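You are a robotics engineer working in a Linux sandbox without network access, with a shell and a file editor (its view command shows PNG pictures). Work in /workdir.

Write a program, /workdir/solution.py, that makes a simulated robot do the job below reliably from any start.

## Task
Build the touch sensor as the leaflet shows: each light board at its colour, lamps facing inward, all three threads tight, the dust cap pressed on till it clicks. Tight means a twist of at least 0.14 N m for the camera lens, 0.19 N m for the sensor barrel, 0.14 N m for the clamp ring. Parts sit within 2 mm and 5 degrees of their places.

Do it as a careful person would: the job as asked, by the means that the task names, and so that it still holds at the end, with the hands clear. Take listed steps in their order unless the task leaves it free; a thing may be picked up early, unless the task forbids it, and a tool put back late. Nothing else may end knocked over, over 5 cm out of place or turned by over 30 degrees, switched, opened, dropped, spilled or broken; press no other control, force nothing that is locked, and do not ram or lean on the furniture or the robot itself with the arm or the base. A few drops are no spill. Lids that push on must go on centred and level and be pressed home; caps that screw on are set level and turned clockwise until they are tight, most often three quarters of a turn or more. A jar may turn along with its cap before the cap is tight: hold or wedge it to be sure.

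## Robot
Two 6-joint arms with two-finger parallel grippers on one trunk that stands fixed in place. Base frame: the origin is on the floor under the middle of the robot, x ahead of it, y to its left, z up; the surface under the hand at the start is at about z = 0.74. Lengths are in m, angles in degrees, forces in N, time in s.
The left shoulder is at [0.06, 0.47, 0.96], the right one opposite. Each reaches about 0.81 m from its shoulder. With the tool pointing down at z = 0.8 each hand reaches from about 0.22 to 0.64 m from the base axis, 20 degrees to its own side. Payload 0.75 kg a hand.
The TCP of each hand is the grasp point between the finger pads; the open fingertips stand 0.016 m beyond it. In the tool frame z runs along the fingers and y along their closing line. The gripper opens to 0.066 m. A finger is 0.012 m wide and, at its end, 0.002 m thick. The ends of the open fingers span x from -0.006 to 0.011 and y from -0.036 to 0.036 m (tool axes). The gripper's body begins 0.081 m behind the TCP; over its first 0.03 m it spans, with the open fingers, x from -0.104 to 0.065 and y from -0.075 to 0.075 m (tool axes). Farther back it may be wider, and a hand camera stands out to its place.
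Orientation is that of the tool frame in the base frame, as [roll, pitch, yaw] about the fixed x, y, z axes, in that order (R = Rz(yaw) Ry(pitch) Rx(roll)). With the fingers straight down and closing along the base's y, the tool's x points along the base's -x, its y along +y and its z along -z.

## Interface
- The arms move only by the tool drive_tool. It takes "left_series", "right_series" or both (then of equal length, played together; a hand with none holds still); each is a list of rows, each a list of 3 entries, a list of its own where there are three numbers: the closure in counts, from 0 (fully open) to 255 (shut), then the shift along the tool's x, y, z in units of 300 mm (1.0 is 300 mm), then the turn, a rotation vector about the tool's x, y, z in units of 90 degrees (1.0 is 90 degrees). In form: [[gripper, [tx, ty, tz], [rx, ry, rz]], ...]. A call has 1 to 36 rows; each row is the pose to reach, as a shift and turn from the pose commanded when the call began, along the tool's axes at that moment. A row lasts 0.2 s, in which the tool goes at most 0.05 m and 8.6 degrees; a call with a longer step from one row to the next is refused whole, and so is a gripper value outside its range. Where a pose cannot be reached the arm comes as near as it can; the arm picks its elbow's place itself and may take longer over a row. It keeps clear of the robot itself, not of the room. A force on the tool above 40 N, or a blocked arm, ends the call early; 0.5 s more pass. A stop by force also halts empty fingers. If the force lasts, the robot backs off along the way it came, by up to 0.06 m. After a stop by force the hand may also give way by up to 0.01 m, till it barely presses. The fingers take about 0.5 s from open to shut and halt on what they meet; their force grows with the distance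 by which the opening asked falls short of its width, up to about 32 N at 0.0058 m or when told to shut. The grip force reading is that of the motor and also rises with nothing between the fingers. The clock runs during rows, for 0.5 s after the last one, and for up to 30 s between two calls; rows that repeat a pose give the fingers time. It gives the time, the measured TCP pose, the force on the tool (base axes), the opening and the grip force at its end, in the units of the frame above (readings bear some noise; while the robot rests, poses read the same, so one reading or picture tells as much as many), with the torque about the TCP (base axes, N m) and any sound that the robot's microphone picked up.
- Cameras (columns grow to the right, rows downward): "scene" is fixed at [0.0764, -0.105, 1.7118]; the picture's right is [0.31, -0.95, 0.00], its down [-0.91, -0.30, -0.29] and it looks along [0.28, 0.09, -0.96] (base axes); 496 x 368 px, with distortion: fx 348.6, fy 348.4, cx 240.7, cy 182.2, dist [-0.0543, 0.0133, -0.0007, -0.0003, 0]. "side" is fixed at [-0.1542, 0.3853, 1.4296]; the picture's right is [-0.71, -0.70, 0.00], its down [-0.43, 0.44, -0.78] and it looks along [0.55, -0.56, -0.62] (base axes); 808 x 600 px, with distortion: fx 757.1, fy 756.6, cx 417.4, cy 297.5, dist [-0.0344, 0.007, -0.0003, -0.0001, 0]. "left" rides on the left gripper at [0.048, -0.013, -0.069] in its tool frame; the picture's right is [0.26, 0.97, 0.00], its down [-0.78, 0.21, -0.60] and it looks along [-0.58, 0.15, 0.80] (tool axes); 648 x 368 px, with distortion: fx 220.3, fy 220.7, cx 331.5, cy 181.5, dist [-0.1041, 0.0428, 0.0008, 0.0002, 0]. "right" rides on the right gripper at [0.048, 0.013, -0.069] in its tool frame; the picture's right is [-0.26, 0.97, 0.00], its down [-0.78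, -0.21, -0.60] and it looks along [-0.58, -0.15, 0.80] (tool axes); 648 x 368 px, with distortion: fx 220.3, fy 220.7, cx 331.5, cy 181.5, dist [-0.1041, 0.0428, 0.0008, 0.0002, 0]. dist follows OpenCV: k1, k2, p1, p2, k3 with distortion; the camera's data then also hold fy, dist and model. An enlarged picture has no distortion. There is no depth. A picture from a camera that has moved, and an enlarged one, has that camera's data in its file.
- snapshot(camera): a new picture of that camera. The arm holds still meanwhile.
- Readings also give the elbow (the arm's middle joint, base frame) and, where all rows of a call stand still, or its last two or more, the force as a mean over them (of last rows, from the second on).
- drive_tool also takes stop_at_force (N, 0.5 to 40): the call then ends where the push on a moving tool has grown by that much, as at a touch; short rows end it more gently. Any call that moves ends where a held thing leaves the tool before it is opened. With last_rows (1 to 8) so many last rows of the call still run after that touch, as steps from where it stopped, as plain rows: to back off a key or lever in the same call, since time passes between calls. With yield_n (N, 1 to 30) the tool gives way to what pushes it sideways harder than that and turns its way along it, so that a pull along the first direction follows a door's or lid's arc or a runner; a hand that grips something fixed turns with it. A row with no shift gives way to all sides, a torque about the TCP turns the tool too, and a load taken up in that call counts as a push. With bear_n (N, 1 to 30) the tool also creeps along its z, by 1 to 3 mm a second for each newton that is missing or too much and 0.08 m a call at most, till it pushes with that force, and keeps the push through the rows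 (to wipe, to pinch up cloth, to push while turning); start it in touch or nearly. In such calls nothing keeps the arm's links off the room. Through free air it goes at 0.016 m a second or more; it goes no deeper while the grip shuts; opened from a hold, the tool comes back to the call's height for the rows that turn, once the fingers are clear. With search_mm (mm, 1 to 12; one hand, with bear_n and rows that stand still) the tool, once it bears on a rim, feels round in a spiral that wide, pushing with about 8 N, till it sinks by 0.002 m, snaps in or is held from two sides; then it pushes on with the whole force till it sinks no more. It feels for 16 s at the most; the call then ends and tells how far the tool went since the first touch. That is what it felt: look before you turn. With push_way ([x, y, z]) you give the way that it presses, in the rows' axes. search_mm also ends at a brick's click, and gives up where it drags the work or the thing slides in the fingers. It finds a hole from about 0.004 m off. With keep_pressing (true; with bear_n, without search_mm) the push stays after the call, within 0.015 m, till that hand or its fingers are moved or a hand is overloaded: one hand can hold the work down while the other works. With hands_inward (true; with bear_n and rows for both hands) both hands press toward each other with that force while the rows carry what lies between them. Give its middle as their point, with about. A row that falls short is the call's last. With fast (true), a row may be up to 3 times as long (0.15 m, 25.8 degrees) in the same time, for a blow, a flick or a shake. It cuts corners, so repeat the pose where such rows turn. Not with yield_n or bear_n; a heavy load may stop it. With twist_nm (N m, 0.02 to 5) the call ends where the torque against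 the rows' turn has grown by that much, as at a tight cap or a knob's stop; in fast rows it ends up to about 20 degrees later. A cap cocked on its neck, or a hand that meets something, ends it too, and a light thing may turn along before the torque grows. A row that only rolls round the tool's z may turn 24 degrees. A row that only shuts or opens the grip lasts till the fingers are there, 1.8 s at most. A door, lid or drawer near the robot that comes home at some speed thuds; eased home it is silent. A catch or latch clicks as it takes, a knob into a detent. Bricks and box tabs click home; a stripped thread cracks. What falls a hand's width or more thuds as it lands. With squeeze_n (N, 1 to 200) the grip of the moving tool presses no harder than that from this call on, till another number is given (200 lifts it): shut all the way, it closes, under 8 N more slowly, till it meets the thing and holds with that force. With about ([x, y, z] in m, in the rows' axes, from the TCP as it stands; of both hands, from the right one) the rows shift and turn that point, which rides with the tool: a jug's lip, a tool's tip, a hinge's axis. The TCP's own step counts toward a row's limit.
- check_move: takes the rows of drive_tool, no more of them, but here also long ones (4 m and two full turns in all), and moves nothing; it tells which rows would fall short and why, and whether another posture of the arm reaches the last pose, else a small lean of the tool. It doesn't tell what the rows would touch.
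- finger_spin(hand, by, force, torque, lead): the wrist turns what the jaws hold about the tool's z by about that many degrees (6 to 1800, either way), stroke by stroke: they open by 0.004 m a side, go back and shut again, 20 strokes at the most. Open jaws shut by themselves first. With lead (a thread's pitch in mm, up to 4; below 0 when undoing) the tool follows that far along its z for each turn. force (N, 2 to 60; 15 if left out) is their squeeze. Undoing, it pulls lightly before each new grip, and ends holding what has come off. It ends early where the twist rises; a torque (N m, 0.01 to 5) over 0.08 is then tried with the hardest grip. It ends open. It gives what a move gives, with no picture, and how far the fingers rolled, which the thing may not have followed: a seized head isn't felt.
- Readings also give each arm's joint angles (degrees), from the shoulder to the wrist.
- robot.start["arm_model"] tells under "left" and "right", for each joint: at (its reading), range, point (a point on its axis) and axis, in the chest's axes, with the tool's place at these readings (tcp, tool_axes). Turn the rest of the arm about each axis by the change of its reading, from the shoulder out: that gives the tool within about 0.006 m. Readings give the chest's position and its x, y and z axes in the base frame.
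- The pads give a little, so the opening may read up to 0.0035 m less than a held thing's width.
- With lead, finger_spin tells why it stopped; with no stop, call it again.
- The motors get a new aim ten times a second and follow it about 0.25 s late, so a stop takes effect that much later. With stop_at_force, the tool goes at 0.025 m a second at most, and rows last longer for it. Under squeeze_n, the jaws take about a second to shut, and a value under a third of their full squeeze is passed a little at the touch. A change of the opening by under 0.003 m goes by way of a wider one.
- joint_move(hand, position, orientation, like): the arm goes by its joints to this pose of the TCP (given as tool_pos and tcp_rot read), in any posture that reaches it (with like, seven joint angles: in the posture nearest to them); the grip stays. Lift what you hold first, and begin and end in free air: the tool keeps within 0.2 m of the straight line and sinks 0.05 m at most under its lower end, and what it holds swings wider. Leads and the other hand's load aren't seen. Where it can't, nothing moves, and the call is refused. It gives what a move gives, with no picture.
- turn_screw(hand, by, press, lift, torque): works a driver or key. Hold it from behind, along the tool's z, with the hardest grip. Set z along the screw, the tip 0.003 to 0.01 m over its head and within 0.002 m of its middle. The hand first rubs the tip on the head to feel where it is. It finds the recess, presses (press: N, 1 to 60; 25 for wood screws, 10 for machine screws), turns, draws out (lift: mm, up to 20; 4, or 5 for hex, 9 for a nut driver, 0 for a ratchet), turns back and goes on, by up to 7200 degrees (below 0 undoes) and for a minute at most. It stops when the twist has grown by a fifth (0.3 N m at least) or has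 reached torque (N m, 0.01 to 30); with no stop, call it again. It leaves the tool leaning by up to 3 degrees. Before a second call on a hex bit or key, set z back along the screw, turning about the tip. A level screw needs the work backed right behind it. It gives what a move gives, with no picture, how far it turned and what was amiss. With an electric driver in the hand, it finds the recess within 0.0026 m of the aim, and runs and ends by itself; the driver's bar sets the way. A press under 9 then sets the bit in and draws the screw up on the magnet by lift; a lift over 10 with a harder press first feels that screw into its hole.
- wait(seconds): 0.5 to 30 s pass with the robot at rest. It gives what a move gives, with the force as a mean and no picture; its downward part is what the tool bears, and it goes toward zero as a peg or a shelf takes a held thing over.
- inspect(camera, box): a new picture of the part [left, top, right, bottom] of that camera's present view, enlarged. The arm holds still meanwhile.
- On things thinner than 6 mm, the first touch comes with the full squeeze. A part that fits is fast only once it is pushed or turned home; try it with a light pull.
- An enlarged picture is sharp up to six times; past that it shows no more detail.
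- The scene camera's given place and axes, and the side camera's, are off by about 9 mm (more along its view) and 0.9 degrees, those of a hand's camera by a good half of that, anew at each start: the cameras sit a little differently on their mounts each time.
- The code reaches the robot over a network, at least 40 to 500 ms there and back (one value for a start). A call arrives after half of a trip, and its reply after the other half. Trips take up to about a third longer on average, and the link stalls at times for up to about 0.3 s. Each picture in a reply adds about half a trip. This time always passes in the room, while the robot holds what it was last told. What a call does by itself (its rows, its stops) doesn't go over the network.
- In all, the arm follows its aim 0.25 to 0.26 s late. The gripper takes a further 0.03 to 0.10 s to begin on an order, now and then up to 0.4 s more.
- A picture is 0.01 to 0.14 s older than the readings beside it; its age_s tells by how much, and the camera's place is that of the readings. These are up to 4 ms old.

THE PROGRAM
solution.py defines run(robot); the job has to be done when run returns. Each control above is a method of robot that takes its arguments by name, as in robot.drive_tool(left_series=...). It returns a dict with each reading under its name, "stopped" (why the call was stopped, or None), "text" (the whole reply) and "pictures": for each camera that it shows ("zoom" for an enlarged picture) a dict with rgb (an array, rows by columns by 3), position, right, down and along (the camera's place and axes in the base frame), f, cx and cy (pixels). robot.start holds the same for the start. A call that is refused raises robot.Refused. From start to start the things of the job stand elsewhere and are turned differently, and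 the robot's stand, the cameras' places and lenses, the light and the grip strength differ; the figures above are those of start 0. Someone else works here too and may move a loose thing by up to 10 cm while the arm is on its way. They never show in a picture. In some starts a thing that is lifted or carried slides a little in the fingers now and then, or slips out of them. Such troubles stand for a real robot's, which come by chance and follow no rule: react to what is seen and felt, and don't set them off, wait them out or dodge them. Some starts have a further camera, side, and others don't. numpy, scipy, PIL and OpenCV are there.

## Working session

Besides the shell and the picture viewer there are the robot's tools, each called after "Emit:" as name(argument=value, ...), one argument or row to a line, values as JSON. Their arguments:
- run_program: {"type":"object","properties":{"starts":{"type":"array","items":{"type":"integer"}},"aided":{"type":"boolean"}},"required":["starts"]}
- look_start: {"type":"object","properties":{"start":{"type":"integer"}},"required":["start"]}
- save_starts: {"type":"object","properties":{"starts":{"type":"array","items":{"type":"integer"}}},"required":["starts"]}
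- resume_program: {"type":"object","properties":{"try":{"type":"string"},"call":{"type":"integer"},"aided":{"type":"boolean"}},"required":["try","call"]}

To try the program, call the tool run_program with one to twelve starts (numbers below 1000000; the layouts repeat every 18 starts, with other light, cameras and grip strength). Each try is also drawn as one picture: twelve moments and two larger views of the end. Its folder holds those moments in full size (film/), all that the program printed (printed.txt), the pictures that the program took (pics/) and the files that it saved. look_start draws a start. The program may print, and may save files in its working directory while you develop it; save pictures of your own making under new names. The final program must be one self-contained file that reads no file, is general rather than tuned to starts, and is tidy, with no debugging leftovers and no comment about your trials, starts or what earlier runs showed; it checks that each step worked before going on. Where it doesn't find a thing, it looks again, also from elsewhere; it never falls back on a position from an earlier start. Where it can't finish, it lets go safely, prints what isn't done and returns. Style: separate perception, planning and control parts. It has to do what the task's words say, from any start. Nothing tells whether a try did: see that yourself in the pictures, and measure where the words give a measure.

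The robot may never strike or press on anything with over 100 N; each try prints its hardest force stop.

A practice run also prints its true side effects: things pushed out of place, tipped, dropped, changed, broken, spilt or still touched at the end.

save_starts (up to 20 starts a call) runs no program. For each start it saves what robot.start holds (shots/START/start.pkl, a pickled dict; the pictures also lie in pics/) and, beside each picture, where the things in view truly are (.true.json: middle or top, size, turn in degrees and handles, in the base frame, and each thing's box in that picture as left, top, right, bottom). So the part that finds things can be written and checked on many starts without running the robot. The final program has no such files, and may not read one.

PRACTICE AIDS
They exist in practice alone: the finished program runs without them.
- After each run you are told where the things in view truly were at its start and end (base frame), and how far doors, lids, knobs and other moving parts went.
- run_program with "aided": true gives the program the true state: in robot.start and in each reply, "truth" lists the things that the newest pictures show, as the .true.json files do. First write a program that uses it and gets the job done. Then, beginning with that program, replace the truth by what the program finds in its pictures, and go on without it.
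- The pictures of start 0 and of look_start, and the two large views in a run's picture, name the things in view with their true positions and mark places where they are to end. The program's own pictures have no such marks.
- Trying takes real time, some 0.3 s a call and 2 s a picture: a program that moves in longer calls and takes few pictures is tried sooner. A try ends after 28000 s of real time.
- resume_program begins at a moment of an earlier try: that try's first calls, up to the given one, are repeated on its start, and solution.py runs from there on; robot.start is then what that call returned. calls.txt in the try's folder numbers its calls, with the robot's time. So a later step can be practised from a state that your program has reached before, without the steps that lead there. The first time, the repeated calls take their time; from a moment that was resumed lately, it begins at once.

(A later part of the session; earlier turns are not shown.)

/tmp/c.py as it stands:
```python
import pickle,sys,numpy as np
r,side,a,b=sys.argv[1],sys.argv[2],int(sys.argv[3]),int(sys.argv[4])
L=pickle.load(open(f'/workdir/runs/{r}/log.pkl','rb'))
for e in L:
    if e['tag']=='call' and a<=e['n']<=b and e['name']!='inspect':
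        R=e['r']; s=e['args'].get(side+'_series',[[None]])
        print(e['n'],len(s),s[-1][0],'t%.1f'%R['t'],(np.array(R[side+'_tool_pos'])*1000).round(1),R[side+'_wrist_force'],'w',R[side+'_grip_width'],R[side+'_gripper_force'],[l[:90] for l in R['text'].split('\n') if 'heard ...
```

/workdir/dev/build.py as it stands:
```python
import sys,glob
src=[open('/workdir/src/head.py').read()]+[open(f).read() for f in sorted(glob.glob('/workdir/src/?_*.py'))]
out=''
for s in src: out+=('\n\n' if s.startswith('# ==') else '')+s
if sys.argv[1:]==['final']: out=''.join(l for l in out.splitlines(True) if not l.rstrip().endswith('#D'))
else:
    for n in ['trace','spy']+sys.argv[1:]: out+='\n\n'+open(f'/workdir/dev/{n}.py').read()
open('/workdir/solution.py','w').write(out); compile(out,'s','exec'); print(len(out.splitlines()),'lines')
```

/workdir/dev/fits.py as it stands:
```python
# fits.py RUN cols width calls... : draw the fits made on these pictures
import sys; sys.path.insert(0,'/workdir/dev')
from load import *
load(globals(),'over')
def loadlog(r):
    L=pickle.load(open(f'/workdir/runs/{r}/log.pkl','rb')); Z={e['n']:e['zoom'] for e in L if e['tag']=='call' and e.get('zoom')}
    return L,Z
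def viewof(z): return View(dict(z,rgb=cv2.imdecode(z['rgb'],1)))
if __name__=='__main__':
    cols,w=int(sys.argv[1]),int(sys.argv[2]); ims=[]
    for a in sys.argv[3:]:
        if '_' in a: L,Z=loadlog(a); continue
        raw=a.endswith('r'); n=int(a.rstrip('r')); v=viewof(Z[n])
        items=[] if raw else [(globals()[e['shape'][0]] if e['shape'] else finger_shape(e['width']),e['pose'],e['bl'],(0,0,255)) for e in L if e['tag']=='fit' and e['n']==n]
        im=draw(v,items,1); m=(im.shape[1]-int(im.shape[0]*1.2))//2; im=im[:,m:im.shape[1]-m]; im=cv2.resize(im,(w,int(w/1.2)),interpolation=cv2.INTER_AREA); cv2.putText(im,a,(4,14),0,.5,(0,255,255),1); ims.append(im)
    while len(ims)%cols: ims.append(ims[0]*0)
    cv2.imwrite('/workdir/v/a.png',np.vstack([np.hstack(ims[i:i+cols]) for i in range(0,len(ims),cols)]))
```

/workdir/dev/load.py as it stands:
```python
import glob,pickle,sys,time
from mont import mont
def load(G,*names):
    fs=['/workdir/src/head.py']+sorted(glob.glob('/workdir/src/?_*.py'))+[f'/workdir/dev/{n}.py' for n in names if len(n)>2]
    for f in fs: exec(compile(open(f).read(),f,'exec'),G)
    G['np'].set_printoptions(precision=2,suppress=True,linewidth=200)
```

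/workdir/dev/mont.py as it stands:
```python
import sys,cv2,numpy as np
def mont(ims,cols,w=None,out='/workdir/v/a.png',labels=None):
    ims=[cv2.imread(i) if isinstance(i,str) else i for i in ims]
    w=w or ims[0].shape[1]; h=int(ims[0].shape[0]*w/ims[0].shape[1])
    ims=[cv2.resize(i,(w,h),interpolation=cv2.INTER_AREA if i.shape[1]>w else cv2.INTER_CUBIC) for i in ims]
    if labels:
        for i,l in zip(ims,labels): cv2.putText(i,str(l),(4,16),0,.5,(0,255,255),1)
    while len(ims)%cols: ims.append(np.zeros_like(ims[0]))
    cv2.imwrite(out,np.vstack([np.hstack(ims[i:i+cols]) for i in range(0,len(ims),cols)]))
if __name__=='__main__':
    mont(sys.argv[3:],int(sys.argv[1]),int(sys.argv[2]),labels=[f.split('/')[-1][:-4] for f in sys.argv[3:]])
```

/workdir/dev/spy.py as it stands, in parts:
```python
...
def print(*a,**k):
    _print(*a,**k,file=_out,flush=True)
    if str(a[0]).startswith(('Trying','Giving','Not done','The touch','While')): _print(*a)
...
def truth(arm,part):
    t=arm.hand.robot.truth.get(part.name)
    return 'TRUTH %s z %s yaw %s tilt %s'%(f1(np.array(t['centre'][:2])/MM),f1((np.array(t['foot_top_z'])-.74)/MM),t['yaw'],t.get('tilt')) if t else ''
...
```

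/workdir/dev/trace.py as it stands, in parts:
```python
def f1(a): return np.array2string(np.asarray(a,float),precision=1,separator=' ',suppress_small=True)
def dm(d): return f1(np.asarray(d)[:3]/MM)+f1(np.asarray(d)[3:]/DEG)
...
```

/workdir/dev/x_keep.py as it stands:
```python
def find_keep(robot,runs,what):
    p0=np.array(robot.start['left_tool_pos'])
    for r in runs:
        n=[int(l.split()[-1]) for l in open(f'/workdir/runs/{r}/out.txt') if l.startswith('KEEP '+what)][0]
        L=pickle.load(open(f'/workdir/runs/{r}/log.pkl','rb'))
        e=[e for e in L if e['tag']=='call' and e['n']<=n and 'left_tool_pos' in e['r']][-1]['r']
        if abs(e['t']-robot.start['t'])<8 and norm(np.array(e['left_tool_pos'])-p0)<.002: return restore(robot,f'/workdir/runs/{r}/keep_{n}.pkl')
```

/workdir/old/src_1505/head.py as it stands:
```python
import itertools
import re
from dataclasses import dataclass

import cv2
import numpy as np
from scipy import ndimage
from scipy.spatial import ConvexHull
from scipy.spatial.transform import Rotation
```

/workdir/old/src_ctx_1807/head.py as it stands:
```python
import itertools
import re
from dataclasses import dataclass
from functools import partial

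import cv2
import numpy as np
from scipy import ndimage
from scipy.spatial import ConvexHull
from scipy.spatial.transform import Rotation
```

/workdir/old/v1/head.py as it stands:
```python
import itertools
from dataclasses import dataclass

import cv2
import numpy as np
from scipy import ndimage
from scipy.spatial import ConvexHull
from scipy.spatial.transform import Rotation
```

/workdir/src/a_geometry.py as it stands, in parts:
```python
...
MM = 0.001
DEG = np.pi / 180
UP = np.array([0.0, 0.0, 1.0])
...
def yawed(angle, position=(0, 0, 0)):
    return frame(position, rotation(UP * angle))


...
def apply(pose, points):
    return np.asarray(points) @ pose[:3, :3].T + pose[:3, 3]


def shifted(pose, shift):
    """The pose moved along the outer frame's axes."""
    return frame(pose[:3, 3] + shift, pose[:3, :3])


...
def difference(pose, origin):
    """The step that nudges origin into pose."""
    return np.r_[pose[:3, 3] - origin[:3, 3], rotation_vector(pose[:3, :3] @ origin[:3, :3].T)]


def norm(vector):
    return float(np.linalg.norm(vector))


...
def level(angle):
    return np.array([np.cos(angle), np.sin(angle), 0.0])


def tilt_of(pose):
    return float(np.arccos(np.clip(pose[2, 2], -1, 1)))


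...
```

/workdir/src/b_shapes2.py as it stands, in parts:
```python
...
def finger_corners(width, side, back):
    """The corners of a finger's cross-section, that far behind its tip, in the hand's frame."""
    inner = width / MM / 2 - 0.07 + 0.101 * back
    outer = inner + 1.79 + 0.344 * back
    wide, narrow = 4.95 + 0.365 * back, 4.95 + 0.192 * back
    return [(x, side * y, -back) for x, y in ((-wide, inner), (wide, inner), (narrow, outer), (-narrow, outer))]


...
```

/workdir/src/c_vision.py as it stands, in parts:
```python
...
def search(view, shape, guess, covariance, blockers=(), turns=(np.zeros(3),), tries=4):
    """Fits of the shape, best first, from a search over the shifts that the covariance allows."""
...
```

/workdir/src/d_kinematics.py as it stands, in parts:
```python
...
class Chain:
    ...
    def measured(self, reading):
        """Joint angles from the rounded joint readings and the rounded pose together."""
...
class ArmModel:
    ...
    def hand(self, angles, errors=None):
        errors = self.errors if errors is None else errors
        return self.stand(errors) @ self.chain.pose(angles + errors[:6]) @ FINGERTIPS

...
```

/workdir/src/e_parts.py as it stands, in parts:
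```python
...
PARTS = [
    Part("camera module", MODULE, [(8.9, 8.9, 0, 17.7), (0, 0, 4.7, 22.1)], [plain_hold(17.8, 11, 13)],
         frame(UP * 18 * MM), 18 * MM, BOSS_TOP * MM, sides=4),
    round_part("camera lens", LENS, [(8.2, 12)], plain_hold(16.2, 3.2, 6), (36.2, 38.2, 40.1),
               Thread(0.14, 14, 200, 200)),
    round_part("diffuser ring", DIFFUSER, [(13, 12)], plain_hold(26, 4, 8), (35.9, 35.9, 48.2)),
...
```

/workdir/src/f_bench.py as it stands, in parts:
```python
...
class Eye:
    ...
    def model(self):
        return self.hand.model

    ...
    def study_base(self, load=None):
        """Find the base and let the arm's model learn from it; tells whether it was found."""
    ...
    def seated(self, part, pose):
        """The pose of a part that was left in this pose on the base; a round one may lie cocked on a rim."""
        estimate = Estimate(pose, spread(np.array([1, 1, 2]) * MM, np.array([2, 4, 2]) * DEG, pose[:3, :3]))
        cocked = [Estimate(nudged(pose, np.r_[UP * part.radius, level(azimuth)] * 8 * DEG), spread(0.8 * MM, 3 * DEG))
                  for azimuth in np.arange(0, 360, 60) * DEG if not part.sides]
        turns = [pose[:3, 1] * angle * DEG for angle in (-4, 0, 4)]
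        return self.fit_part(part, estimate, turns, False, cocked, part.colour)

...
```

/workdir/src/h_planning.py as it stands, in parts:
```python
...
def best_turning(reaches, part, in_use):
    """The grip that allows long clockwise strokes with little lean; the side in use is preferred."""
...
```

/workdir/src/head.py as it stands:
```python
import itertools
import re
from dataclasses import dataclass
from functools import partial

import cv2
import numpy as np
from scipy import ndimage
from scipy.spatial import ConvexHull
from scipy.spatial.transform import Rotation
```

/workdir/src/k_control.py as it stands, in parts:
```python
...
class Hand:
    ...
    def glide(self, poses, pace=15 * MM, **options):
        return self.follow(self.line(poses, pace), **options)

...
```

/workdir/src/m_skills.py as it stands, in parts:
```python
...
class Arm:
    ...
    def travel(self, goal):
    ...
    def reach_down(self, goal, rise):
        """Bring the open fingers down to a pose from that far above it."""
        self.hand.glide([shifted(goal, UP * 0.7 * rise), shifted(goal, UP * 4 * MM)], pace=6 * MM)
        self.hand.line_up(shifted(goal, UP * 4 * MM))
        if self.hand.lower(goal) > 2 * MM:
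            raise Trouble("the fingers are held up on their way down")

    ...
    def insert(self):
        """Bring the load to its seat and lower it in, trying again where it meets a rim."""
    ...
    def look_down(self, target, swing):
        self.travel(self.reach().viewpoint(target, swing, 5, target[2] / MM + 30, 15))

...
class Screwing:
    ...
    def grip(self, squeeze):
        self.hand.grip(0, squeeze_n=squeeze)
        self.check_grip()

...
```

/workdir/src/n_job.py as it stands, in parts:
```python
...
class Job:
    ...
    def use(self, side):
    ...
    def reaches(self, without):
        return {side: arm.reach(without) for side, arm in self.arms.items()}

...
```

Emit:
resume_program(
  try="041_start26",
  call=288,
  aided=true,
)

```text
start 26: the program ran to its end; ended at 1024 s after 232 calls; force stops 0; side effects: none; picture: runs/046_start26/film.png
truly, at the start (base frame, m): camera module middle [0.35, -0.057, 0.751], turned 165.0 degrees; diffuser ring middle [0.586, -0.026, 0.746], turned 165.0 degrees; red light board middle [0.392, 0.102, 0.76], turned -90.0 degrees; green light board middle [0.392, 0.198, 0.76], turned -90.0 degrees; blue light board middle [0.392, 0.15, 0.76], turned -90.0 degrees; clear window middle [0.383, 0.044, 0.746], turned -87.0 degrees; gel dome middle [0.369, -0.238, 0.749], turned 180.0 degrees; camera lens middle [0.474, -0.229, 0.746], turned -177.0 degrees; sensor barrel middle [0.406, -0.152, 0.761], turned -76.0 degrees; clamp ring middle [0.55, 0.099, 0.749], turned -60.0 degrees; dust cap middle [0.521, -0.161, 0.749], turned 170.0 degrees; tennis ball middle [0.573, 0.255, 0.777], turned -90.0 degrees; orange plug middle [0.494, 0.358, 0.746], turned -90.0 degrees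; orange lead middle [0.396, 0.4, 0.743]; orange plug middle [0.494, 0.442, 0.746], turned -90.0 degrees
truly, at the end (base frame, m): camera module middle [0.498, 0.0, 0.769], turned 90.0 degrees; diffuser ring middle [0.499, 0.001, 0.782], turned 114.0 degrees; red light board middle [0.392, 0.102, 0.761], turned -90.0 degrees; green light board middle [0.392, 0.198, 0.76], turned -90.0 degrees; blue light board middle [0.392, 0.15, 0.76], turned -90.0 degrees; clear window middle [0.383, 0.044, 0.746], turned -87.0 degrees; gel dome middle [0.369, -0.238, 0.749], turned 180.0 degrees; camera lens middle [0.498, 0.0, 0.782], turned -22.0 degrees; sensor barrel middle [0.486, -0.113, 0.761], turned -74.0 degrees; clamp ring middle [0.55, 0.099, 0.749], turned -60.0 degrees; dust cap middle [0.521, -0.161, 0.749], turned 170.0 degrees; tennis ball middle [0.573, 0.255, 0.777], turned -90.0 degrees; orange plug middle [0.494, 0.358, 0.746], turned -90.0 degrees; orange lead middle [0.396, 0.4, 0.743]; orange plug middle [0.494, 0.442, 0.746], turned -90.0 degrees; sensor leaflet middle [0.766, 0.021, 0.873], turned -90.0 degrees
blue light board l30 c4.6 az90 lo25 ah-2 dr4 swung [-2.4  0.1  1.5][-0.3 -6.6  0.2]
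  calls 29 TRUTH [392. 150.] z [ 6. 35.] yaw -90.0 tilt 0
blue light board l30 c4.6 az90 lo25 ah-2 dr4 swung [ 2.1  0.1 -0.1][0.  4.8 0. ]
  calls 22 TRUTH [392. 150.] z [ 6. 35.] yaw -90.0 tilt 3
blue light board l30 c4.6 az90 lo25 ah-2 dr4 swung [-2.6 -1.   3.4][ 2.  -8.1 -0.2]
  calls 17 TRUTH [392. 150.] z [ 6. 35.] yaw -90.0 tilt 0
red light board l40 c4.2 az0 lo24 ah5 dr4 swung [-2.  -0.4  0.8][ 1.1 -7.   0.4]
  calls 14 TRUTH [392. 102.] z [ 6. 35.] yaw -90.0 tilt 0
red light board l40 c4.2 az0 lo24 ah5 dr4 swung [ 1.8  0.3 -1.9][-0.2  4.4  0.7]
  calls 20 TRUTH [392. 102.] z [ 6. 35.] yaw -90.0 tilt 0
real 639 s, cpu 28 s, sim 1023 s, 520 calls
```

```bash
cd /workdir; cat /tmp/k.py | head -20; cat > /tmp/d.py <<'E'
import pickle,gzip,sys,re,numpy as np
class U(pickle.Unpickler):
    def find_class(s,m,n):
        try: return super().find_class(m,n)
        except Exception:
            if n in('_named','_relief','_spy'): return lambda *a:None
            return type(n,(),{'__setstate__':lambda s,x:None,'place':None,'tighten':None,'press':None,'check_boards':None}) if n not in() else None
for r in sys.argv[1:]:
    out=open(r+'/out.txt').read(); line=r[-2:]+' '
    for what in('place the blue','place the red','place the green','check','place the sensor','press'):
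        m=re.search('KEEP '+what+r'.* call (\d+)',out)
        if not m: continue
        data=gzip.open(f'{r}/keep_{m[1]}.pkl').read()
        import pickletools,io
        u=U(io.BytesIO(data))
        try: T=u.load()[2]
        except Exception as e: line+=' ?'+str(e)[:60]; continue
        d=(np.array(T['diffuser ring']['centre'][:2])-T['camera module']['centre'][:2])*1000; line+=' %s'%d.round().astype(int)
    print(line)
E
python3 /tmp/d.py runs/041_start* 2>&1 | cut -c1-200
```

```text
import sys,gzip,glob,pickle,types,io
class Any:
    def __init__(s,*a,**k): pass
    def __setstate__(s,d): pass
    def __call__(s,*a,**k): return Any()
class U(pickle.Unpickler):
    def find_class(s,m,n):
        return super().find_class(m,n) if m.startswith(('numpy','builtins','copyreg','collections')) and n!='getattr' else Any
for r in sys.argv[1:]:
    ks=sorted(glob.glob(f'/workdir/runs/{r}/keep_*.pkl'),key=lambda s:int(s.split('_')[-1][:-4])); print(r,end=': ')
    for k in ks[4:]:
        t=U(gzip.open(k,'rb')).load()[2]
        print(''.join(str(t[c+' light board'].get('tilt','?')) for c in('red','green','blue')),end=' ')
    print()
20  ?the first argument must be callable ?the first argument must be callable ?the first argument must be callable ?the first argument must be callable ?the first argument must be callable ?the first 
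21  ?the first argument must be callable ?the first argument must be callable ?the first argument must be callable ?the first argument must be callable ?the first argument must be callable ?the first 
23  ?the first argument must be callable ?the first argument must be callable ?the first argument must be callable ?the first argument must be callable ?the first argument must be callable ?the first 
25  ?the first argument must be callable ?the first argument must be callable ?the first argument must be callable ?the first argument must be callable ?the first argument must be callable ?the first 
26  ?the first argument must be callable ?the first argument must be callable ?the first argument must be callable ?the first argument must be callable
28  ?the first argument must be callable ?the first argument must be callable ?the first argument must be callable ?the first argument must be callable ?the first argument must be callable ?the first 
29  ?the first argument must be callable ?the first argument must be callable ?the first argument must be callable ?the first argument must be callable ?the first argument must be callable ?the first 
30  ?the first argument must be callable ?the first argument must be callable ?the first argument must be callable ?the first argument must be callable ?the first argument must be callable ?the first 
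31  ?the first argument must be callable ?the first argument must be callable ?the first argument must be callable ?the first argument must be callable ?the first argument must be callable ?the first 
33  ?the first argument must be callable ?the first argument must be callable ?the first argument must be callable ?the first argument must be callable ?the first argument must be callable ?the first 
34  ?the first argument must be callable ?the first argument must be callable ?the first argument must be callable ?the first argument must be callable ?the first argument must be callable ?the first 
35  ?the first argument must be callable ?the first argument must be callable ?the first argument must be callable ?the first argument must be callable ?the first argument must be callable ?the first 
```

```bash
cd /workdir; cat > /tmp/d.py <<'E'
import sys,gzip,glob,pickle,re,numpy as np
exec(open('/tmp/k.py').read().split('for r in')[0])
for r in sys.argv[1:]:
    out=open(r+'/out.txt').read(); line=r[-2:]+' '
    for what in('place the blue','place the red','place the green','check','place the sensor','place the clear','place the gel','press'):
        m=re.search('KEEP '+what+r'.* call (\d+)',out)
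        if not m: continue
        T=U(gzip.open(f'{r}/keep_{m[1]}.pkl')).load()[2]
        d=(np.array(T['diffuser ring']['centre'][:2])-T['camera module']['centre'][:2])*1000; line+=' %2d,%2d'%tuple(d.round())
    d=(np.array(T['gel dome']['centre'][:2])-T['camera module']['centre'][:2])*1000; line+='  dome %2d,%2d'%tuple(d.round())
    d=(np.array(T['clear window']['centre'][:2])-T['camera module']['centre'][:2])*1000; line+='  window %2d,%2d'%tuple(d.round())
    print(line, re.findall(r'INSPECT diffuser ring (\[.*?\])',out))
E
python3 /tmp/d.py runs/041_start* 2>&1 | cut -c1-200
```

```text
20   0, 0  0, 1  0, 1  0, 0  0, 0  0, 0  0, 0  0, 0  dome  0, 0  window -1, 0 ['[-0.3  0.8  0.5]']
21   0,-1  1, 1  1, 1  1, 1  1, 1  1, 1  1, 1  1, 1  dome  0, 0  window  0, 0 ['[ 0.6 -1.1  0.4]']
23   0, 0  0, 0  0, 0  0, 0  0, 0  0, 0  0, 0  0, 0  dome  0, 0  window -1, 0 ['[-0.7 -0.6  0.3]']
25   0,-1  1, 1  1, 1  1, 1  1, 1  1, 1  1, 1  1, 1  dome  0, 0  window  0, 0 ['[-0.7 -0.5  0.4]']
26   1, 1  1, 1  1, 1  1, 0  dome -129,-238  window -115,44 ['[-0.6  0.4  0.3]']
28  -1, 0  1, 2  0, 2  0, 2  0, 2  0, 2  0, 2  0, 2  dome  0, 1  window  0, 0 ['[-0.2  0.5  0.1]']
29   0,-1  0,-1  0,-1  0,-1  0,-1  0,-1  0,-1  0,-1  dome  0, 0  window  1, 0 ['[0.1 0.8 0.6]']
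30   0, 0  4, 2 -1, 0 -1, 0 -1, 0 -1, 0 -1, 0 -1, 0  dome -1, 0  window  0, 0 ['[0.4 0.2 0.3]']
31   0,-1  0,-1  0,-1  0,-1  0,-1  0,-1  0,-1  0,-1  dome  0, 0  window  0, 0 ['[-0.5 -0.7  0.2]']
33   1, 0  1, 0  1, 0  1, 0  1, 0  1, 0  1, 0  1, 0  dome  1, 0  window  0,-1 ['[-0.1  0.8  0.5]']
34   0,-1  0, 1  0, 1  0, 1  0, 1  0, 1  0, 1  0, 1  dome  0, 0  window  0, 0 ['[0.7 0.5 0.2]']
35  -1, 0 -1, 0 -1, 0 -1, 0 -1, 0 -1, 0 -1, 0 -1, 0  dome  0, 0  window -1, 0 ['[ 0.4 -0.4  0.4]']
```

```bash
cd /workdir; cat > dev/x_df.py <<'E'
def go(robot):
    job=find_keep(robot,['041_start26'],'place the blue'); part=PARTS[2]; lens=PARTS[1]
    arm=job.use(job.in_use); h=arm.hand
    def look():
        o=[]
        for sw in(-30,30):
            arm.look_down(UP*47*MM,sw); arm.eye.study_base(); p=arm.eye.seated(part,job.bench.places[part]); job.bench.places[part]=p; o.append(f1(p[:3,3]/MM)+'%.1f'%(tilt_of(p)/DEG))
        _print(o,truth(arm,part))
    look()
    t=best_turning(job.reaches(part),part,job.in_use)
    for a,sgn in((.2,1),(.2,-1),(.8,1),(.8,-1)):
        g=part.seat@yawed(-t.sweep*a)@t.grip
        arm.travel(shifted(g,UP*30*MM)); h.grip(36*MM); arm.reach_down(g,30*MM)
        y=g[:3,1]*sgn
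        h.glide([shifted(g,y*9*MM)],pace=1.5*MM); _print('pushed along',f1(y),dm(difference(h.pose,g)))
        h.glide([g],pace=2*MM); h.glide([shifted(g,UP*25*MM)],pace=4*MM); look()
E
python3 dev/build.py x_keep x_df
```

```text
2275 lines
```

Emit:
resume_program(
  try="041_start26",
  call=288,
  aided=true,
)

```text
start 26: the program ran to its end; ended at 702 s after 53 calls; force stops 0; side effects: none; picture: runs/047_start26/film.png
truly, at the start (base frame, m): camera module middle [0.35, -0.057, 0.751], turned 165.0 degrees; diffuser ring middle [0.586, -0.026, 0.746], turned 165.0 degrees; red light board middle [0.392, 0.102, 0.76], turned -90.0 degrees; green light board middle [0.392, 0.198, 0.76], turned -90.0 degrees; blue light board middle [0.392, 0.15, 0.76], turned -90.0 degrees; clear window middle [0.383, 0.044, 0.746], turned -87.0 degrees; gel dome middle [0.369, -0.238, 0.749], turned 180.0 degrees; camera lens middle [0.474, -0.229, 0.746], turned -177.0 degrees; sensor barrel middle [0.406, -0.152, 0.761], turned -76.0 degrees; clamp ring middle [0.55, 0.099, 0.749], turned -60.0 degrees; dust cap middle [0.521, -0.161, 0.749], turned 170.0 degrees; tennis ball middle [0.573, 0.255, 0.777], turned -90.0 degrees; orange plug middle [0.494, 0.358, 0.746], turned -90.0 degrees; orange lead middle [0.396, 0.4, 0.743]; orange plug middle [0.494, 0.442, 0.746], turned -90.0 degrees
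truly, at the end (base frame, m): camera module middle [0.498, 0.0, 0.769], turned 90.0 degrees; diffuser ring middle [0.497, 0.001, 0.782], turned 119.0 degrees; red light board middle [0.392, 0.102, 0.76], turned -90.0 degrees; green light board middle [0.392, 0.198, 0.76], turned -90.0 degrees; blue light board middle [0.392, 0.15, 0.76], turned -90.0 degrees; clear window middle [0.383, 0.044, 0.746], turned -87.0 degrees; gel dome middle [0.369, -0.238, 0.749], turned 180.0 degrees; sensor barrel middle [0.486, -0.113, 0.761], turned -74.0 degrees; clamp ring middle [0.55, 0.099, 0.749], turned -60.0 degrees; dust cap middle [0.521, -0.161, 0.749], turned 170.0 degrees; green lead middle [0.396, 0.543, 0.743]; sensor leaflet middle [0.766, 0.021, 0.873], turned -90.0 degrees; tennis ball middle [0.573, 0.255, 0.777], turned -90.0 degrees; orange lead middle [0.396, 0.4, 0.743]; green plug middle [0.495, 0.585, 0.747], turned -90.0 degrees; white plug middle [0.494, 0.645, 0.746], turned -90.0 degrees
['[ 0.3  0.6 36.4]0.1', '[ 0.1  0.5 36.3]0.1'] TRUTH [499.   1.] z [36. 48.] yaw 114.0 tilt 0
pushed along [-1.   0.2  0. ] [-7.5  1.9  0.4][ 0.2 -0.3  0.3]
['[-0.3  0.5 34.8]0.2', '[-1.5 -0.2 36.2]0.2'] TRUTH [497.   0.] z [36. 48.] yaw 117.0 tilt 0
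pushed along [ 1.  -0.2 -0. ] [ 7.2 -1.4 -0.8][-0.3  0.5 -0.1]
['[-0.2 -0.4 36.9]0.3', '[ 0.3 -0.3 36.5]0.2'] TRUTH [499.   0.] z [36. 48.] yaw 115.0 tilt 0
pushed along [-0.3  1.   0. ] [-2.3  7.1  0.3][ 0.1 -0.  -0.2]
"solution.py", line 2275, in go
    h.glide([g],pace=2*MM); h.glide([shifted(g,UP*25*MM)],pace=4*MM); look()
                                                                      ~~~~^^
  File "solution.py", line 2266, in look
    arm.look_down(UP*47*MM,sw); arm.eye.study_base(); p=arm.eye.seated(part,job.bench.places[part]); job.bench.places[part]=p; o.append(f1(p[:3,3]/MM)+'%.1f'%(tilt_of(p)/DEG))
                                                                                                                                           ~^^^^^^
TypeError: 'NoneType' object is not subscriptable

real 143 s, cpu 9 s, sim 701 s, 341 calls
```

```bash
cd /workdir; awk '/^PLACE blue/{p=1} /^PLACE green/{exit} p' runs/041_start30/out.txt | cut -c1-130 | tail -32; python3 - <<'E'
import gzip,pickle,re
exec(open('/tmp/k.py').read().split('for r in')[0])
out=open('/workdir/runs/041_start30/out.txt').read()
for w in ('place the red','place the green'):
    n=re.search('KEEP '+w+r'.* call (\d+)',out)[1]; print(U(gzip.open(f'/workdir/runs/041_start30/keep_{n}.pkl')).load()[2]['diffuser ring'])
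E
```

```text
   sunk#314 to 43.8 [-1.  -2.5 44.9][-0.2  0.   0.2]
   sunk#315 to 30.2 [ 1.  -0.1 30.4][-0.  -0.   0.2]
   lined up#316 [-0.5  0.3  3.8][ 0.1  0.2 -0.2]
   inside#319 [-1.6  0.6 -1. ][ 0.2  0.3 -0.1]
   see#320 blue light board held 0.68 50 [ 1.3 -0.1  2.1][0.6 4.4 0.2]
   entered#320 [-1.5  0.8 -2.8][-1.4 -3.8 -0.2]
   straighten [-0.3  0.2  1.5][ 4.   2.3 -0.2]
   see#325 base 0.72 364 [ 0.  -0.1 -0.4][-0.   0.1  0. ]
   see#326 blue light board 0.67 87 [ 0.2 -0.3  0.6][ 0.3 -0.3 -0. ]
  INSPECT blue light board [0.2 0.3 0.6][ 0.1  0.4 -0. ] TRUTH [440. -15.] z [18. 47.] yaw 150.0 tilt 0
KEEP place the red light board call 326
PLACE red light board l35 c2.5 az0 lo24 ah5 dr3 t 599
  travel#328 left [-0.  -2.2  1.5][-0.3  0.1 -0.1] [ 65.2  29.6 106.6 -54.   41.6 104.3]
   see#329 red light board 0.78 86 [-1.2  0.6 -0.1][ 0.2 -0.1  0.4]
   see#330 red light board 0.77 86 [-0.  0.  0.][ 0.  -0.1  0.2]
  at grip [-0.6  1.4 -1.3][ 0.3  0.1 -0.1]
  gripped 15.4 17.7
  travel#342 left [-1.3  1.2 -0.6][0.  0.1 0.2] [ 57.9  51.4  55.5 -34.3  60.3  70.3]
   see#344 base 0.84 122 [-0.2 -0.6  0.2][0.  0.4 0. ]
   see#345 red light board held 0.74 96 [0.3 0.5 0.6][-0.3 -2.3  1.1]
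   sunk#346 to 43.8 [ 2.5  0.  46.8][-0.2 -0.3 -0.1]
   sunk#347 to 30.2 [-0.8  0.1 29.5][ 0.1 -0.   0.1]
   lined up#348 [-0.   0.1  1.7][ 0.1  0.1 -0. ]
   inside#350 [ 0.5 -0.4 -1.2][ 0.   0.2 -0. ]
   see#351 red light board held 0.95 30 [-0.4  0.   1.3][-0.2  1.7  0.3]
   entered#351 [ 2.3 -0.6 -1.2][ 0.4  1.9 -0.3]
   straighten [ 1.4 -0.4  1.9][ 0.4  3.5 -0.3]
   see#353 red light board held 0.98 20 [-0.1 -0.  -0.1][ 0.  -0.4  0. ]
   see#358 base 0.86 163 [-0.  -0.1 -0.1][-0.1  0.2 -0. ]
   see#359 red light board 0.96 32 [-0.2  0.2 -0.1][ 1.2 -0.1  0.6]
  INSPECT red light board [-0.2  0.2 -0.1][ 1.2 -0.1  0.6] TRUTH [465.   0.] z [18. 47.] yaw -91.0 tilt 0
KEEP place the green light board call 359
{'name': 'diffuser ring', 'centre': [0.453, 0.003, 0.784], 'size': [0.026, 0.026, 0.012], 'yaw': -153.0, 'tilt': 15, 'foot_top_z': [0.774, 0.793]}
{'name': 'diffuser ring', 'centre': [0.447, 0.0, 0.782], 'size': [0.026, 0.026, 0.012], 'yaw': -144.0, 'tilt': 0, 'foot_top_z': [0.776, 0.788]}
```

```bash
cd /workdir; python3 dev/fits.py 3 400 041_start30 320r 325r 344r; python3 /tmp/c.py 041_start30 left 314 324
```

```text
314 12 255 t585.7 [430.3  -9.  822.6] [3.9, -5.1, 5.4] w 0.0019 18.4 
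315 10 255 t588.3 [432.2  -6.8 808.2] [3.5, -5.3, 4.0] w 0.0019 18.8 
316 4 255 t589.8 [430.8  -6.3 807.3] [11.1, -19.1, -6.4] w 0.0019 18.7 
317 2 255 t590.9 [430.5  -6.5 806. ] [-5.0, 7.5, 3.6] w 0.0019 18.5 
318 4 255 t592.3 [430.1  -6.5 801.4] [-4.1, 5.0, 3.7] w 0.0019 19.0 
319 1 255 t593.1 [429.7  -6.  799.2] [-6.4, 9.5, 5.8] w 0.0019 18.4 
321 2 255 t594.7 [429.8  -5.6 799.1] [-0.2, 1.2, -1.8] w 0.0019 18.3 
322 1 228 t595.7 [429.7  -5.8 799.2] [1.1, -3.3, -1.8] w 0.0078 0.1 
323 8 228 t598.0 [429.2  -5.7 816.3] [-1.7, 3.0, -9.3] w 0.0078 0.0 
324 1 0 t599.4 [429.7  -6.9 819.4] [-1.0, 1.2, -7.4] w 0.0659 0.0 
```

View /workdir/v/a.png

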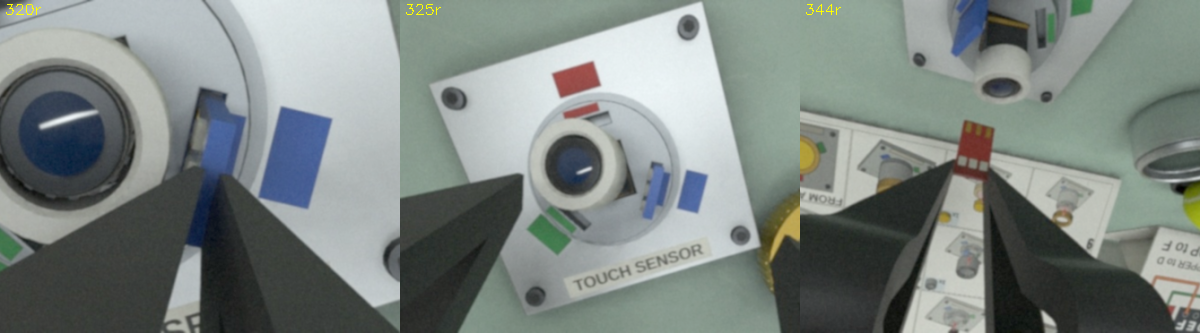

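```bash
cd /workdir; cat > /tmp/ft.py <<'E'
import sys,gzip,types,re; sys.path.insert(0,'/workdir/dev')
from load import *
load(globals())
def _named(n): return PARTS[n]
def _relief(*a): return None
def _spy(): return None
class U(pickle.Unpickler):
    def find_class(s,m,n): return globals()[n] if m.startswith('<run') else super().find_class(m,n)
for r in sys.argv[1:]:
    out=open(r+'/out.txt').read(); a=int(re.search(r'KEEP place the blue.* call (\d+)',out)[1]); b=int(re.search(r'KEEP place the red.* call (\d+)',out)[1])
    job=U(gzip.open(f'{r}/keep_{b}.pkl')).load()[3]; h=job.arms['left'].hand
    L=[e for e in pickle.load(open(r+'/log.pkl','rb')) if e['tag']=='call' and a<e['n']<=b and 'left_series' in e['args']]
    for p,e,f in zip(L,L[1:],L[2:]):
        if p['args']['left_series'][-1][0]==255 and 200<e['args']['left_series'][-1][0]<255:
            s=r[-2:]
            for x in (e,f):
                P=h.model.hand(h.chain.measured(x['r'])); w=x['r']['left_grip_width']
                C=[apply(P,np.array(finger_corners(w,sd,0))*MM)/MM for sd in(1,-1)]; C=min(C,key=lambda c:norm(c.mean(0)[:2]))
                s+='  w%.1f z %.1f..%.1f inner tip r %.1f'%(w/MM,C[:,2].min(),C[:,2].max(),(C[2:,:2]@level(-120*DEG)[:2]).mean())
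            print(s); break
E
python3 /tmp/ft.py runs/041_start*
```

```text
20  w6.0 z 44.3..47.8 inner tip r 13.3  w6.0 z 62.4..65.9 inner tip r 12.8
21  w6.3 z 43.7..47.3 inner tip r 14.5  w6.3 z 62.1..65.7 inner tip r 13.3
23  w7.9 z 45.7..49.3 inner tip r 13.9  w7.9 z 62.6..66.1 inner tip r 13.0
25  w7.8 z 47.1..50.4 inner tip r 14.5  w7.8 z 63.6..66.9 inner tip r 13.4
26  w8.7 z 39.7..42.6 inner tip r -75.3  w8.7 z 59.0..61.9 inner tip r -73.9
28  w7.6 z 48.9..53.2 inner tip r 12.3  w7.6 z 64.6..69.0 inner tip r 12.3
30  w7.8 z 45.7..49.5 inner tip r 12.8  w7.8 z 62.8..66.6 inner tip r 13.0
31  w7.7 z 47.1..50.5 inner tip r 12.9  w7.7 z 64.1..67.6 inner tip r 11.8
33  w6.2 z 48.1..52.1 inner tip r 13.3  w6.2 z 63.7..67.7 inner tip r 12.3
34  w7.6 z 49.7..53.2 inner tip r 11.8  w7.6 z 64.2..67.7 inner tip r 12.2
35  w6.2 z 48.9..52.3 inner tip r 13.9  w6.2 z 64.3..67.6 inner tip r 12.6
```

```bash
cd /workdir; grep "see#.*diffuser" runs/047_start26/out.txt; python3 dev/fits.py 4 320 047_start26 $(grep "see#.*diffuser" runs/047_start26/out.txt | sed 's/.*#\([0-9]*\).*/\1/')
```

```text
   see#291 diffuser ring 0.93 113 [ 0.1 -0.   0.2][-0.1  0.  -0. ]
   see#294 diffuser ring 0.91 115 [-0.2 -0.2 -0.2][-0.1 -0.1  0. ]
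   see#308 diffuser ring 0.88 23 [-0.5  0.1 -1.4][ 0.1 -0.2  0. ]
   see#311 diffuser ring 0.92 110 [-1.2 -0.7  1.4][-0.2  0.1  0. ]
   see#324 diffuser ring 0.85 38 [ 1.4 -0.2  0.6][0.2 0.4 0. ]
   see#327 diffuser ring 0.88 110 [ 0.5  0.1 -0.4][-0.2 -0.2  0. ]
   see#341 diffuser ring 0.83 17 [-0.8  1.4 -0.8][ 0.3 -0.4  0. ]
```

View /workdir/v/a.png

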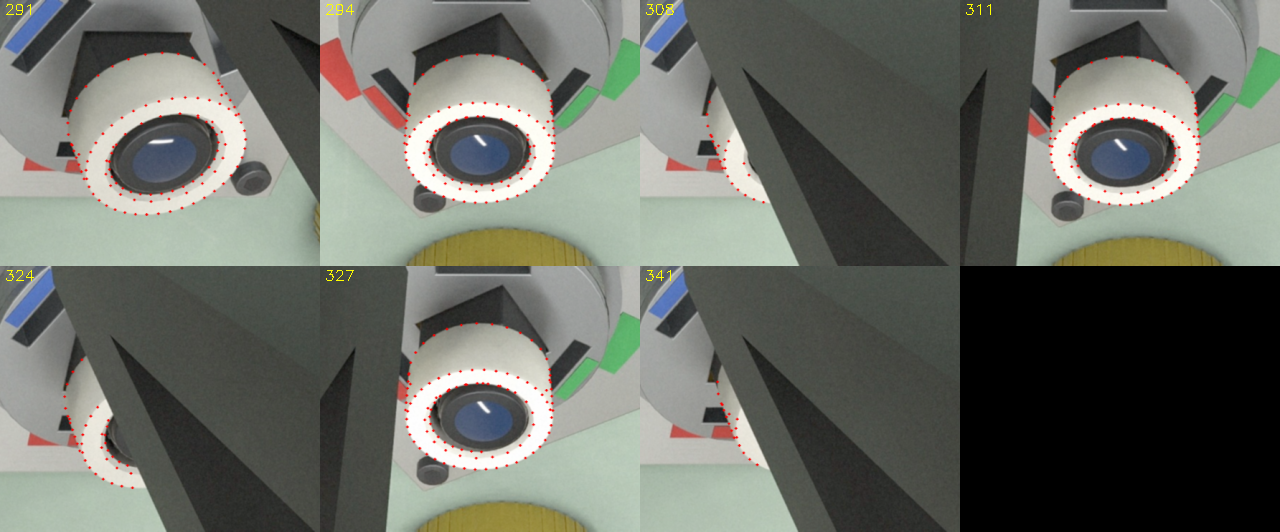

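```bash
cd /workdir && ls && wc -l src/* && cat src/n_job.py
```

```text
dev
old
pics
runs
shots
solution.py
src
start0
v
   154 src/a_geometry.py
   119 src/b_shapes.py
    81 src/b_shapes2.py
   167 src/c_vision.py
   191 src/c_vision2.py
   178 src/d_kinematics.py
   150 src/e_parts.py
   172 src/f_bench.py
   170 src/h_planning.py
    10 src/head.py
   219 src/k_control.py
   375 src/m_skills.py
   172 src/n_job.py
  2158 total
# ======================================================================
# The job
# ======================================================================
MOST_TROUBLES = 8


class Job:
    """Builds the sensor in the leaflet's order, with one arm at work and the other parked."""

    def __init__(self, robot):
        self.robot = robot
        self.bench = Bench()
        self.arms = {side: Arm(robot, side, self.bench) for side in ("left", "right")}
        self.in_use = None
        self.failed_picks = {part: [] for part in PARTS}
        self.screwings = {}
        self.steps = []
        for part in PARTS:
            if part is SENSOR_BARREL:
                self.steps.append(("check the light boards", self.check_boards))
            self.steps.append((f"place the {part.name}", partial(self.place, part)))
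            if part.thread:
                self.steps.append((f"tighten the {part.name}", partial(self.tighten, part)))
        self.steps.append((f"press the {DUST_CAP.name} on", partial(self.press, DUST_CAP)))

    def use(self, side):
        if side != self.in_use:
            if self.in_use:
                self.arms[self.in_use].park()
            if side:
                self.arms[side].wake()
        self.in_use = side
        return self.arms.get(side)

    def reaches(self, without):
        return {side: arm.reach(without) for side, arm in self.arms.items()}

    def overviews(self):
        yield Overview(table_tiles(self.robot, "scene"))
        for number in range(2):
            for arm in self.arms.values():
                yield arm.overview(arm.lookouts[number])

    def survey(self, part):
        """Look the table over with both arms away, from more places till the part is found; tells whether it is."""
        self.use(None)
        self.bench.forget_loose_things()
        for overview in self.overviews():
            self.bench.take_in(overview)
            if part in self.bench.places:
                return True
        return False

    def prepare(self):
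        for arm in self.arms.values():
            arm.hand.swing(arm.parking)
        self.survey(PARTS[0])
        if self.bench.to_robot is None:
            raise Trouble("the base is not found")
        for side in self.arms:
            self.use(side).calibrate()

    def is_seated(self, part, height, most_rise=1.8 * MM):
        """Look at a part's seat with the arm in use, or else with the nearer one."""
        nearer = min(self.arms, key=lambda side: norm(self.arms[side].hand.model.shoulder))
        swings = (None,) * bool(self.in_use) + (-40, 40, 0)
        self.bench.places.setdefault(part, part.seated_at(height))
        return self.use(self.in_use or nearer).finds_seated(part, height, most_rise, swings)

    def place(self, part):
        if part not in self.bench.places and not self.survey(part):
            if self.is_seated(part, part.rest):
                return
            if part not in self.bench.places:
                raise Trouble(f"the {part.name} is not found")
        transfer = best_transfer(self.reaches(part), part, self.bench.places[part], self.failed_picks[part])
        print("PLACE", part.name, describe(transfer, part), "t %.0f" % self.robot.t)  #D
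        self.failed_picks[part].append(transfer.pick)
        if transfer.cost > NO_WAY:
            self.bench.missed(part)
            raise Trouble(f"no hand can take the {part.name} to its place")
        arm = self.use(transfer.side)
        arm.pick(part, transfer)
        self.screwings.pop(part, None)
        for each in self.arms.values():
            each.hand.snaps = 0
        arm.insert()
        if part.thread:
            arm.start_thread()
        if part.lean:
            arm.set_lean()
        arm.let_go()
        if not self.is_seated(part, part.rest):
            raise Trouble(f"the {part.name} is not on its seat")

    def check_boards(self):
        """Look at all the boards again, since setting one may tip another, and set anew those that lean."""
        for _ in range(len(BOARDS) + 1):
            if self.in_use:
                self.arms[self.in_use].look_down(UP * 47 * MM, 0)
            leaning = next((board for board in BOARDS.values() if not self.is_seated(board, board.rest)), None)
            if leaning is None:
                return
            self.place(leaning)
        raise Trouble("the light boards do not stay upright")

    def tighten(self, part):
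        if part not in self.bench.places or (part in self.screwings
                                             and not self.is_seated(part, self.screwings[part].height, 3.5 * MM)):
            self.place(part)
        if part not in self.screwings:
            turning = best_turning(self.reaches(part), part, self.in_use)
            self.screwings[part] = Screwing(self.arms[turning.side], part, turning)
            print("SCREW", part.name, turning.side, "lean %.0f sweep %.0f" % (np.arcsin(-turning.grip[2, 0]) / DEG, turning.sweep / DEG), "t %.0f" % self.robot.t)  #D
        self.use(self.screwings[part].turning.side)
        self.screwings[part].run()
        if not self.is_seated(part, part.seat[2, 3]):
            raise Trouble(f"the {part.name} is not down on its seat")

    @property
    def snapped(self):
        """Whether a snap was heard since the last part was picked up."""
        return any(arm.hand.snaps for arm in self.arms.values())

    def press(self, part):
        """Press a part home; one that has caught short of home is first taken off and set anew."""
        if self.snapped or not self.is_seated(part, part.rest):
            self.place(part)
        side, pose = best_press(self.reaches(part), apply(self.bench.places[part], UP * part.height))
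        print("PRESS", side, "t %.0f" % self.robot.t)  #D
        self.use(side).press(pose)
        if not (self.snapped and self.is_seated(part, part.seat[2, 3], 0.8 * MM)):
            raise Trouble(f"the {part.name} has not clicked home")

    def free_hand(self):
        for _ in range(2):
            try:
                if self.in_use:
                    self.arms[self.in_use].put_back()
                return
            except Trouble as trouble:
                print("While letting go:", trouble)

    def attempt(self, step):
        for tries_left in reversed(range(MOST_TROUBLES)):
            try:
                return step()
            except Trouble as trouble:
                if not tries_left:
                    raise
                print(f"Trying again: {trouble}.")
                self.free_hand()

    def build(self):
        while self.steps:
            keep(self)  #D
            self.attempt(self.steps[0][1])
            self.steps.pop(0)


def run(robot):
    job = Job(robot)
    try:
        job.prepare()
        job.build()
        job.use(None)
        print("The touch sensor is built.")
    except (Trouble, robot.Refused) as trouble:
        print(f"Giving up: {trouble}.")
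        print("Not done:", "; ".join(name for name, _ in job.steps) or "park the arms")
        job.free_hand()
        job.use(None)
```

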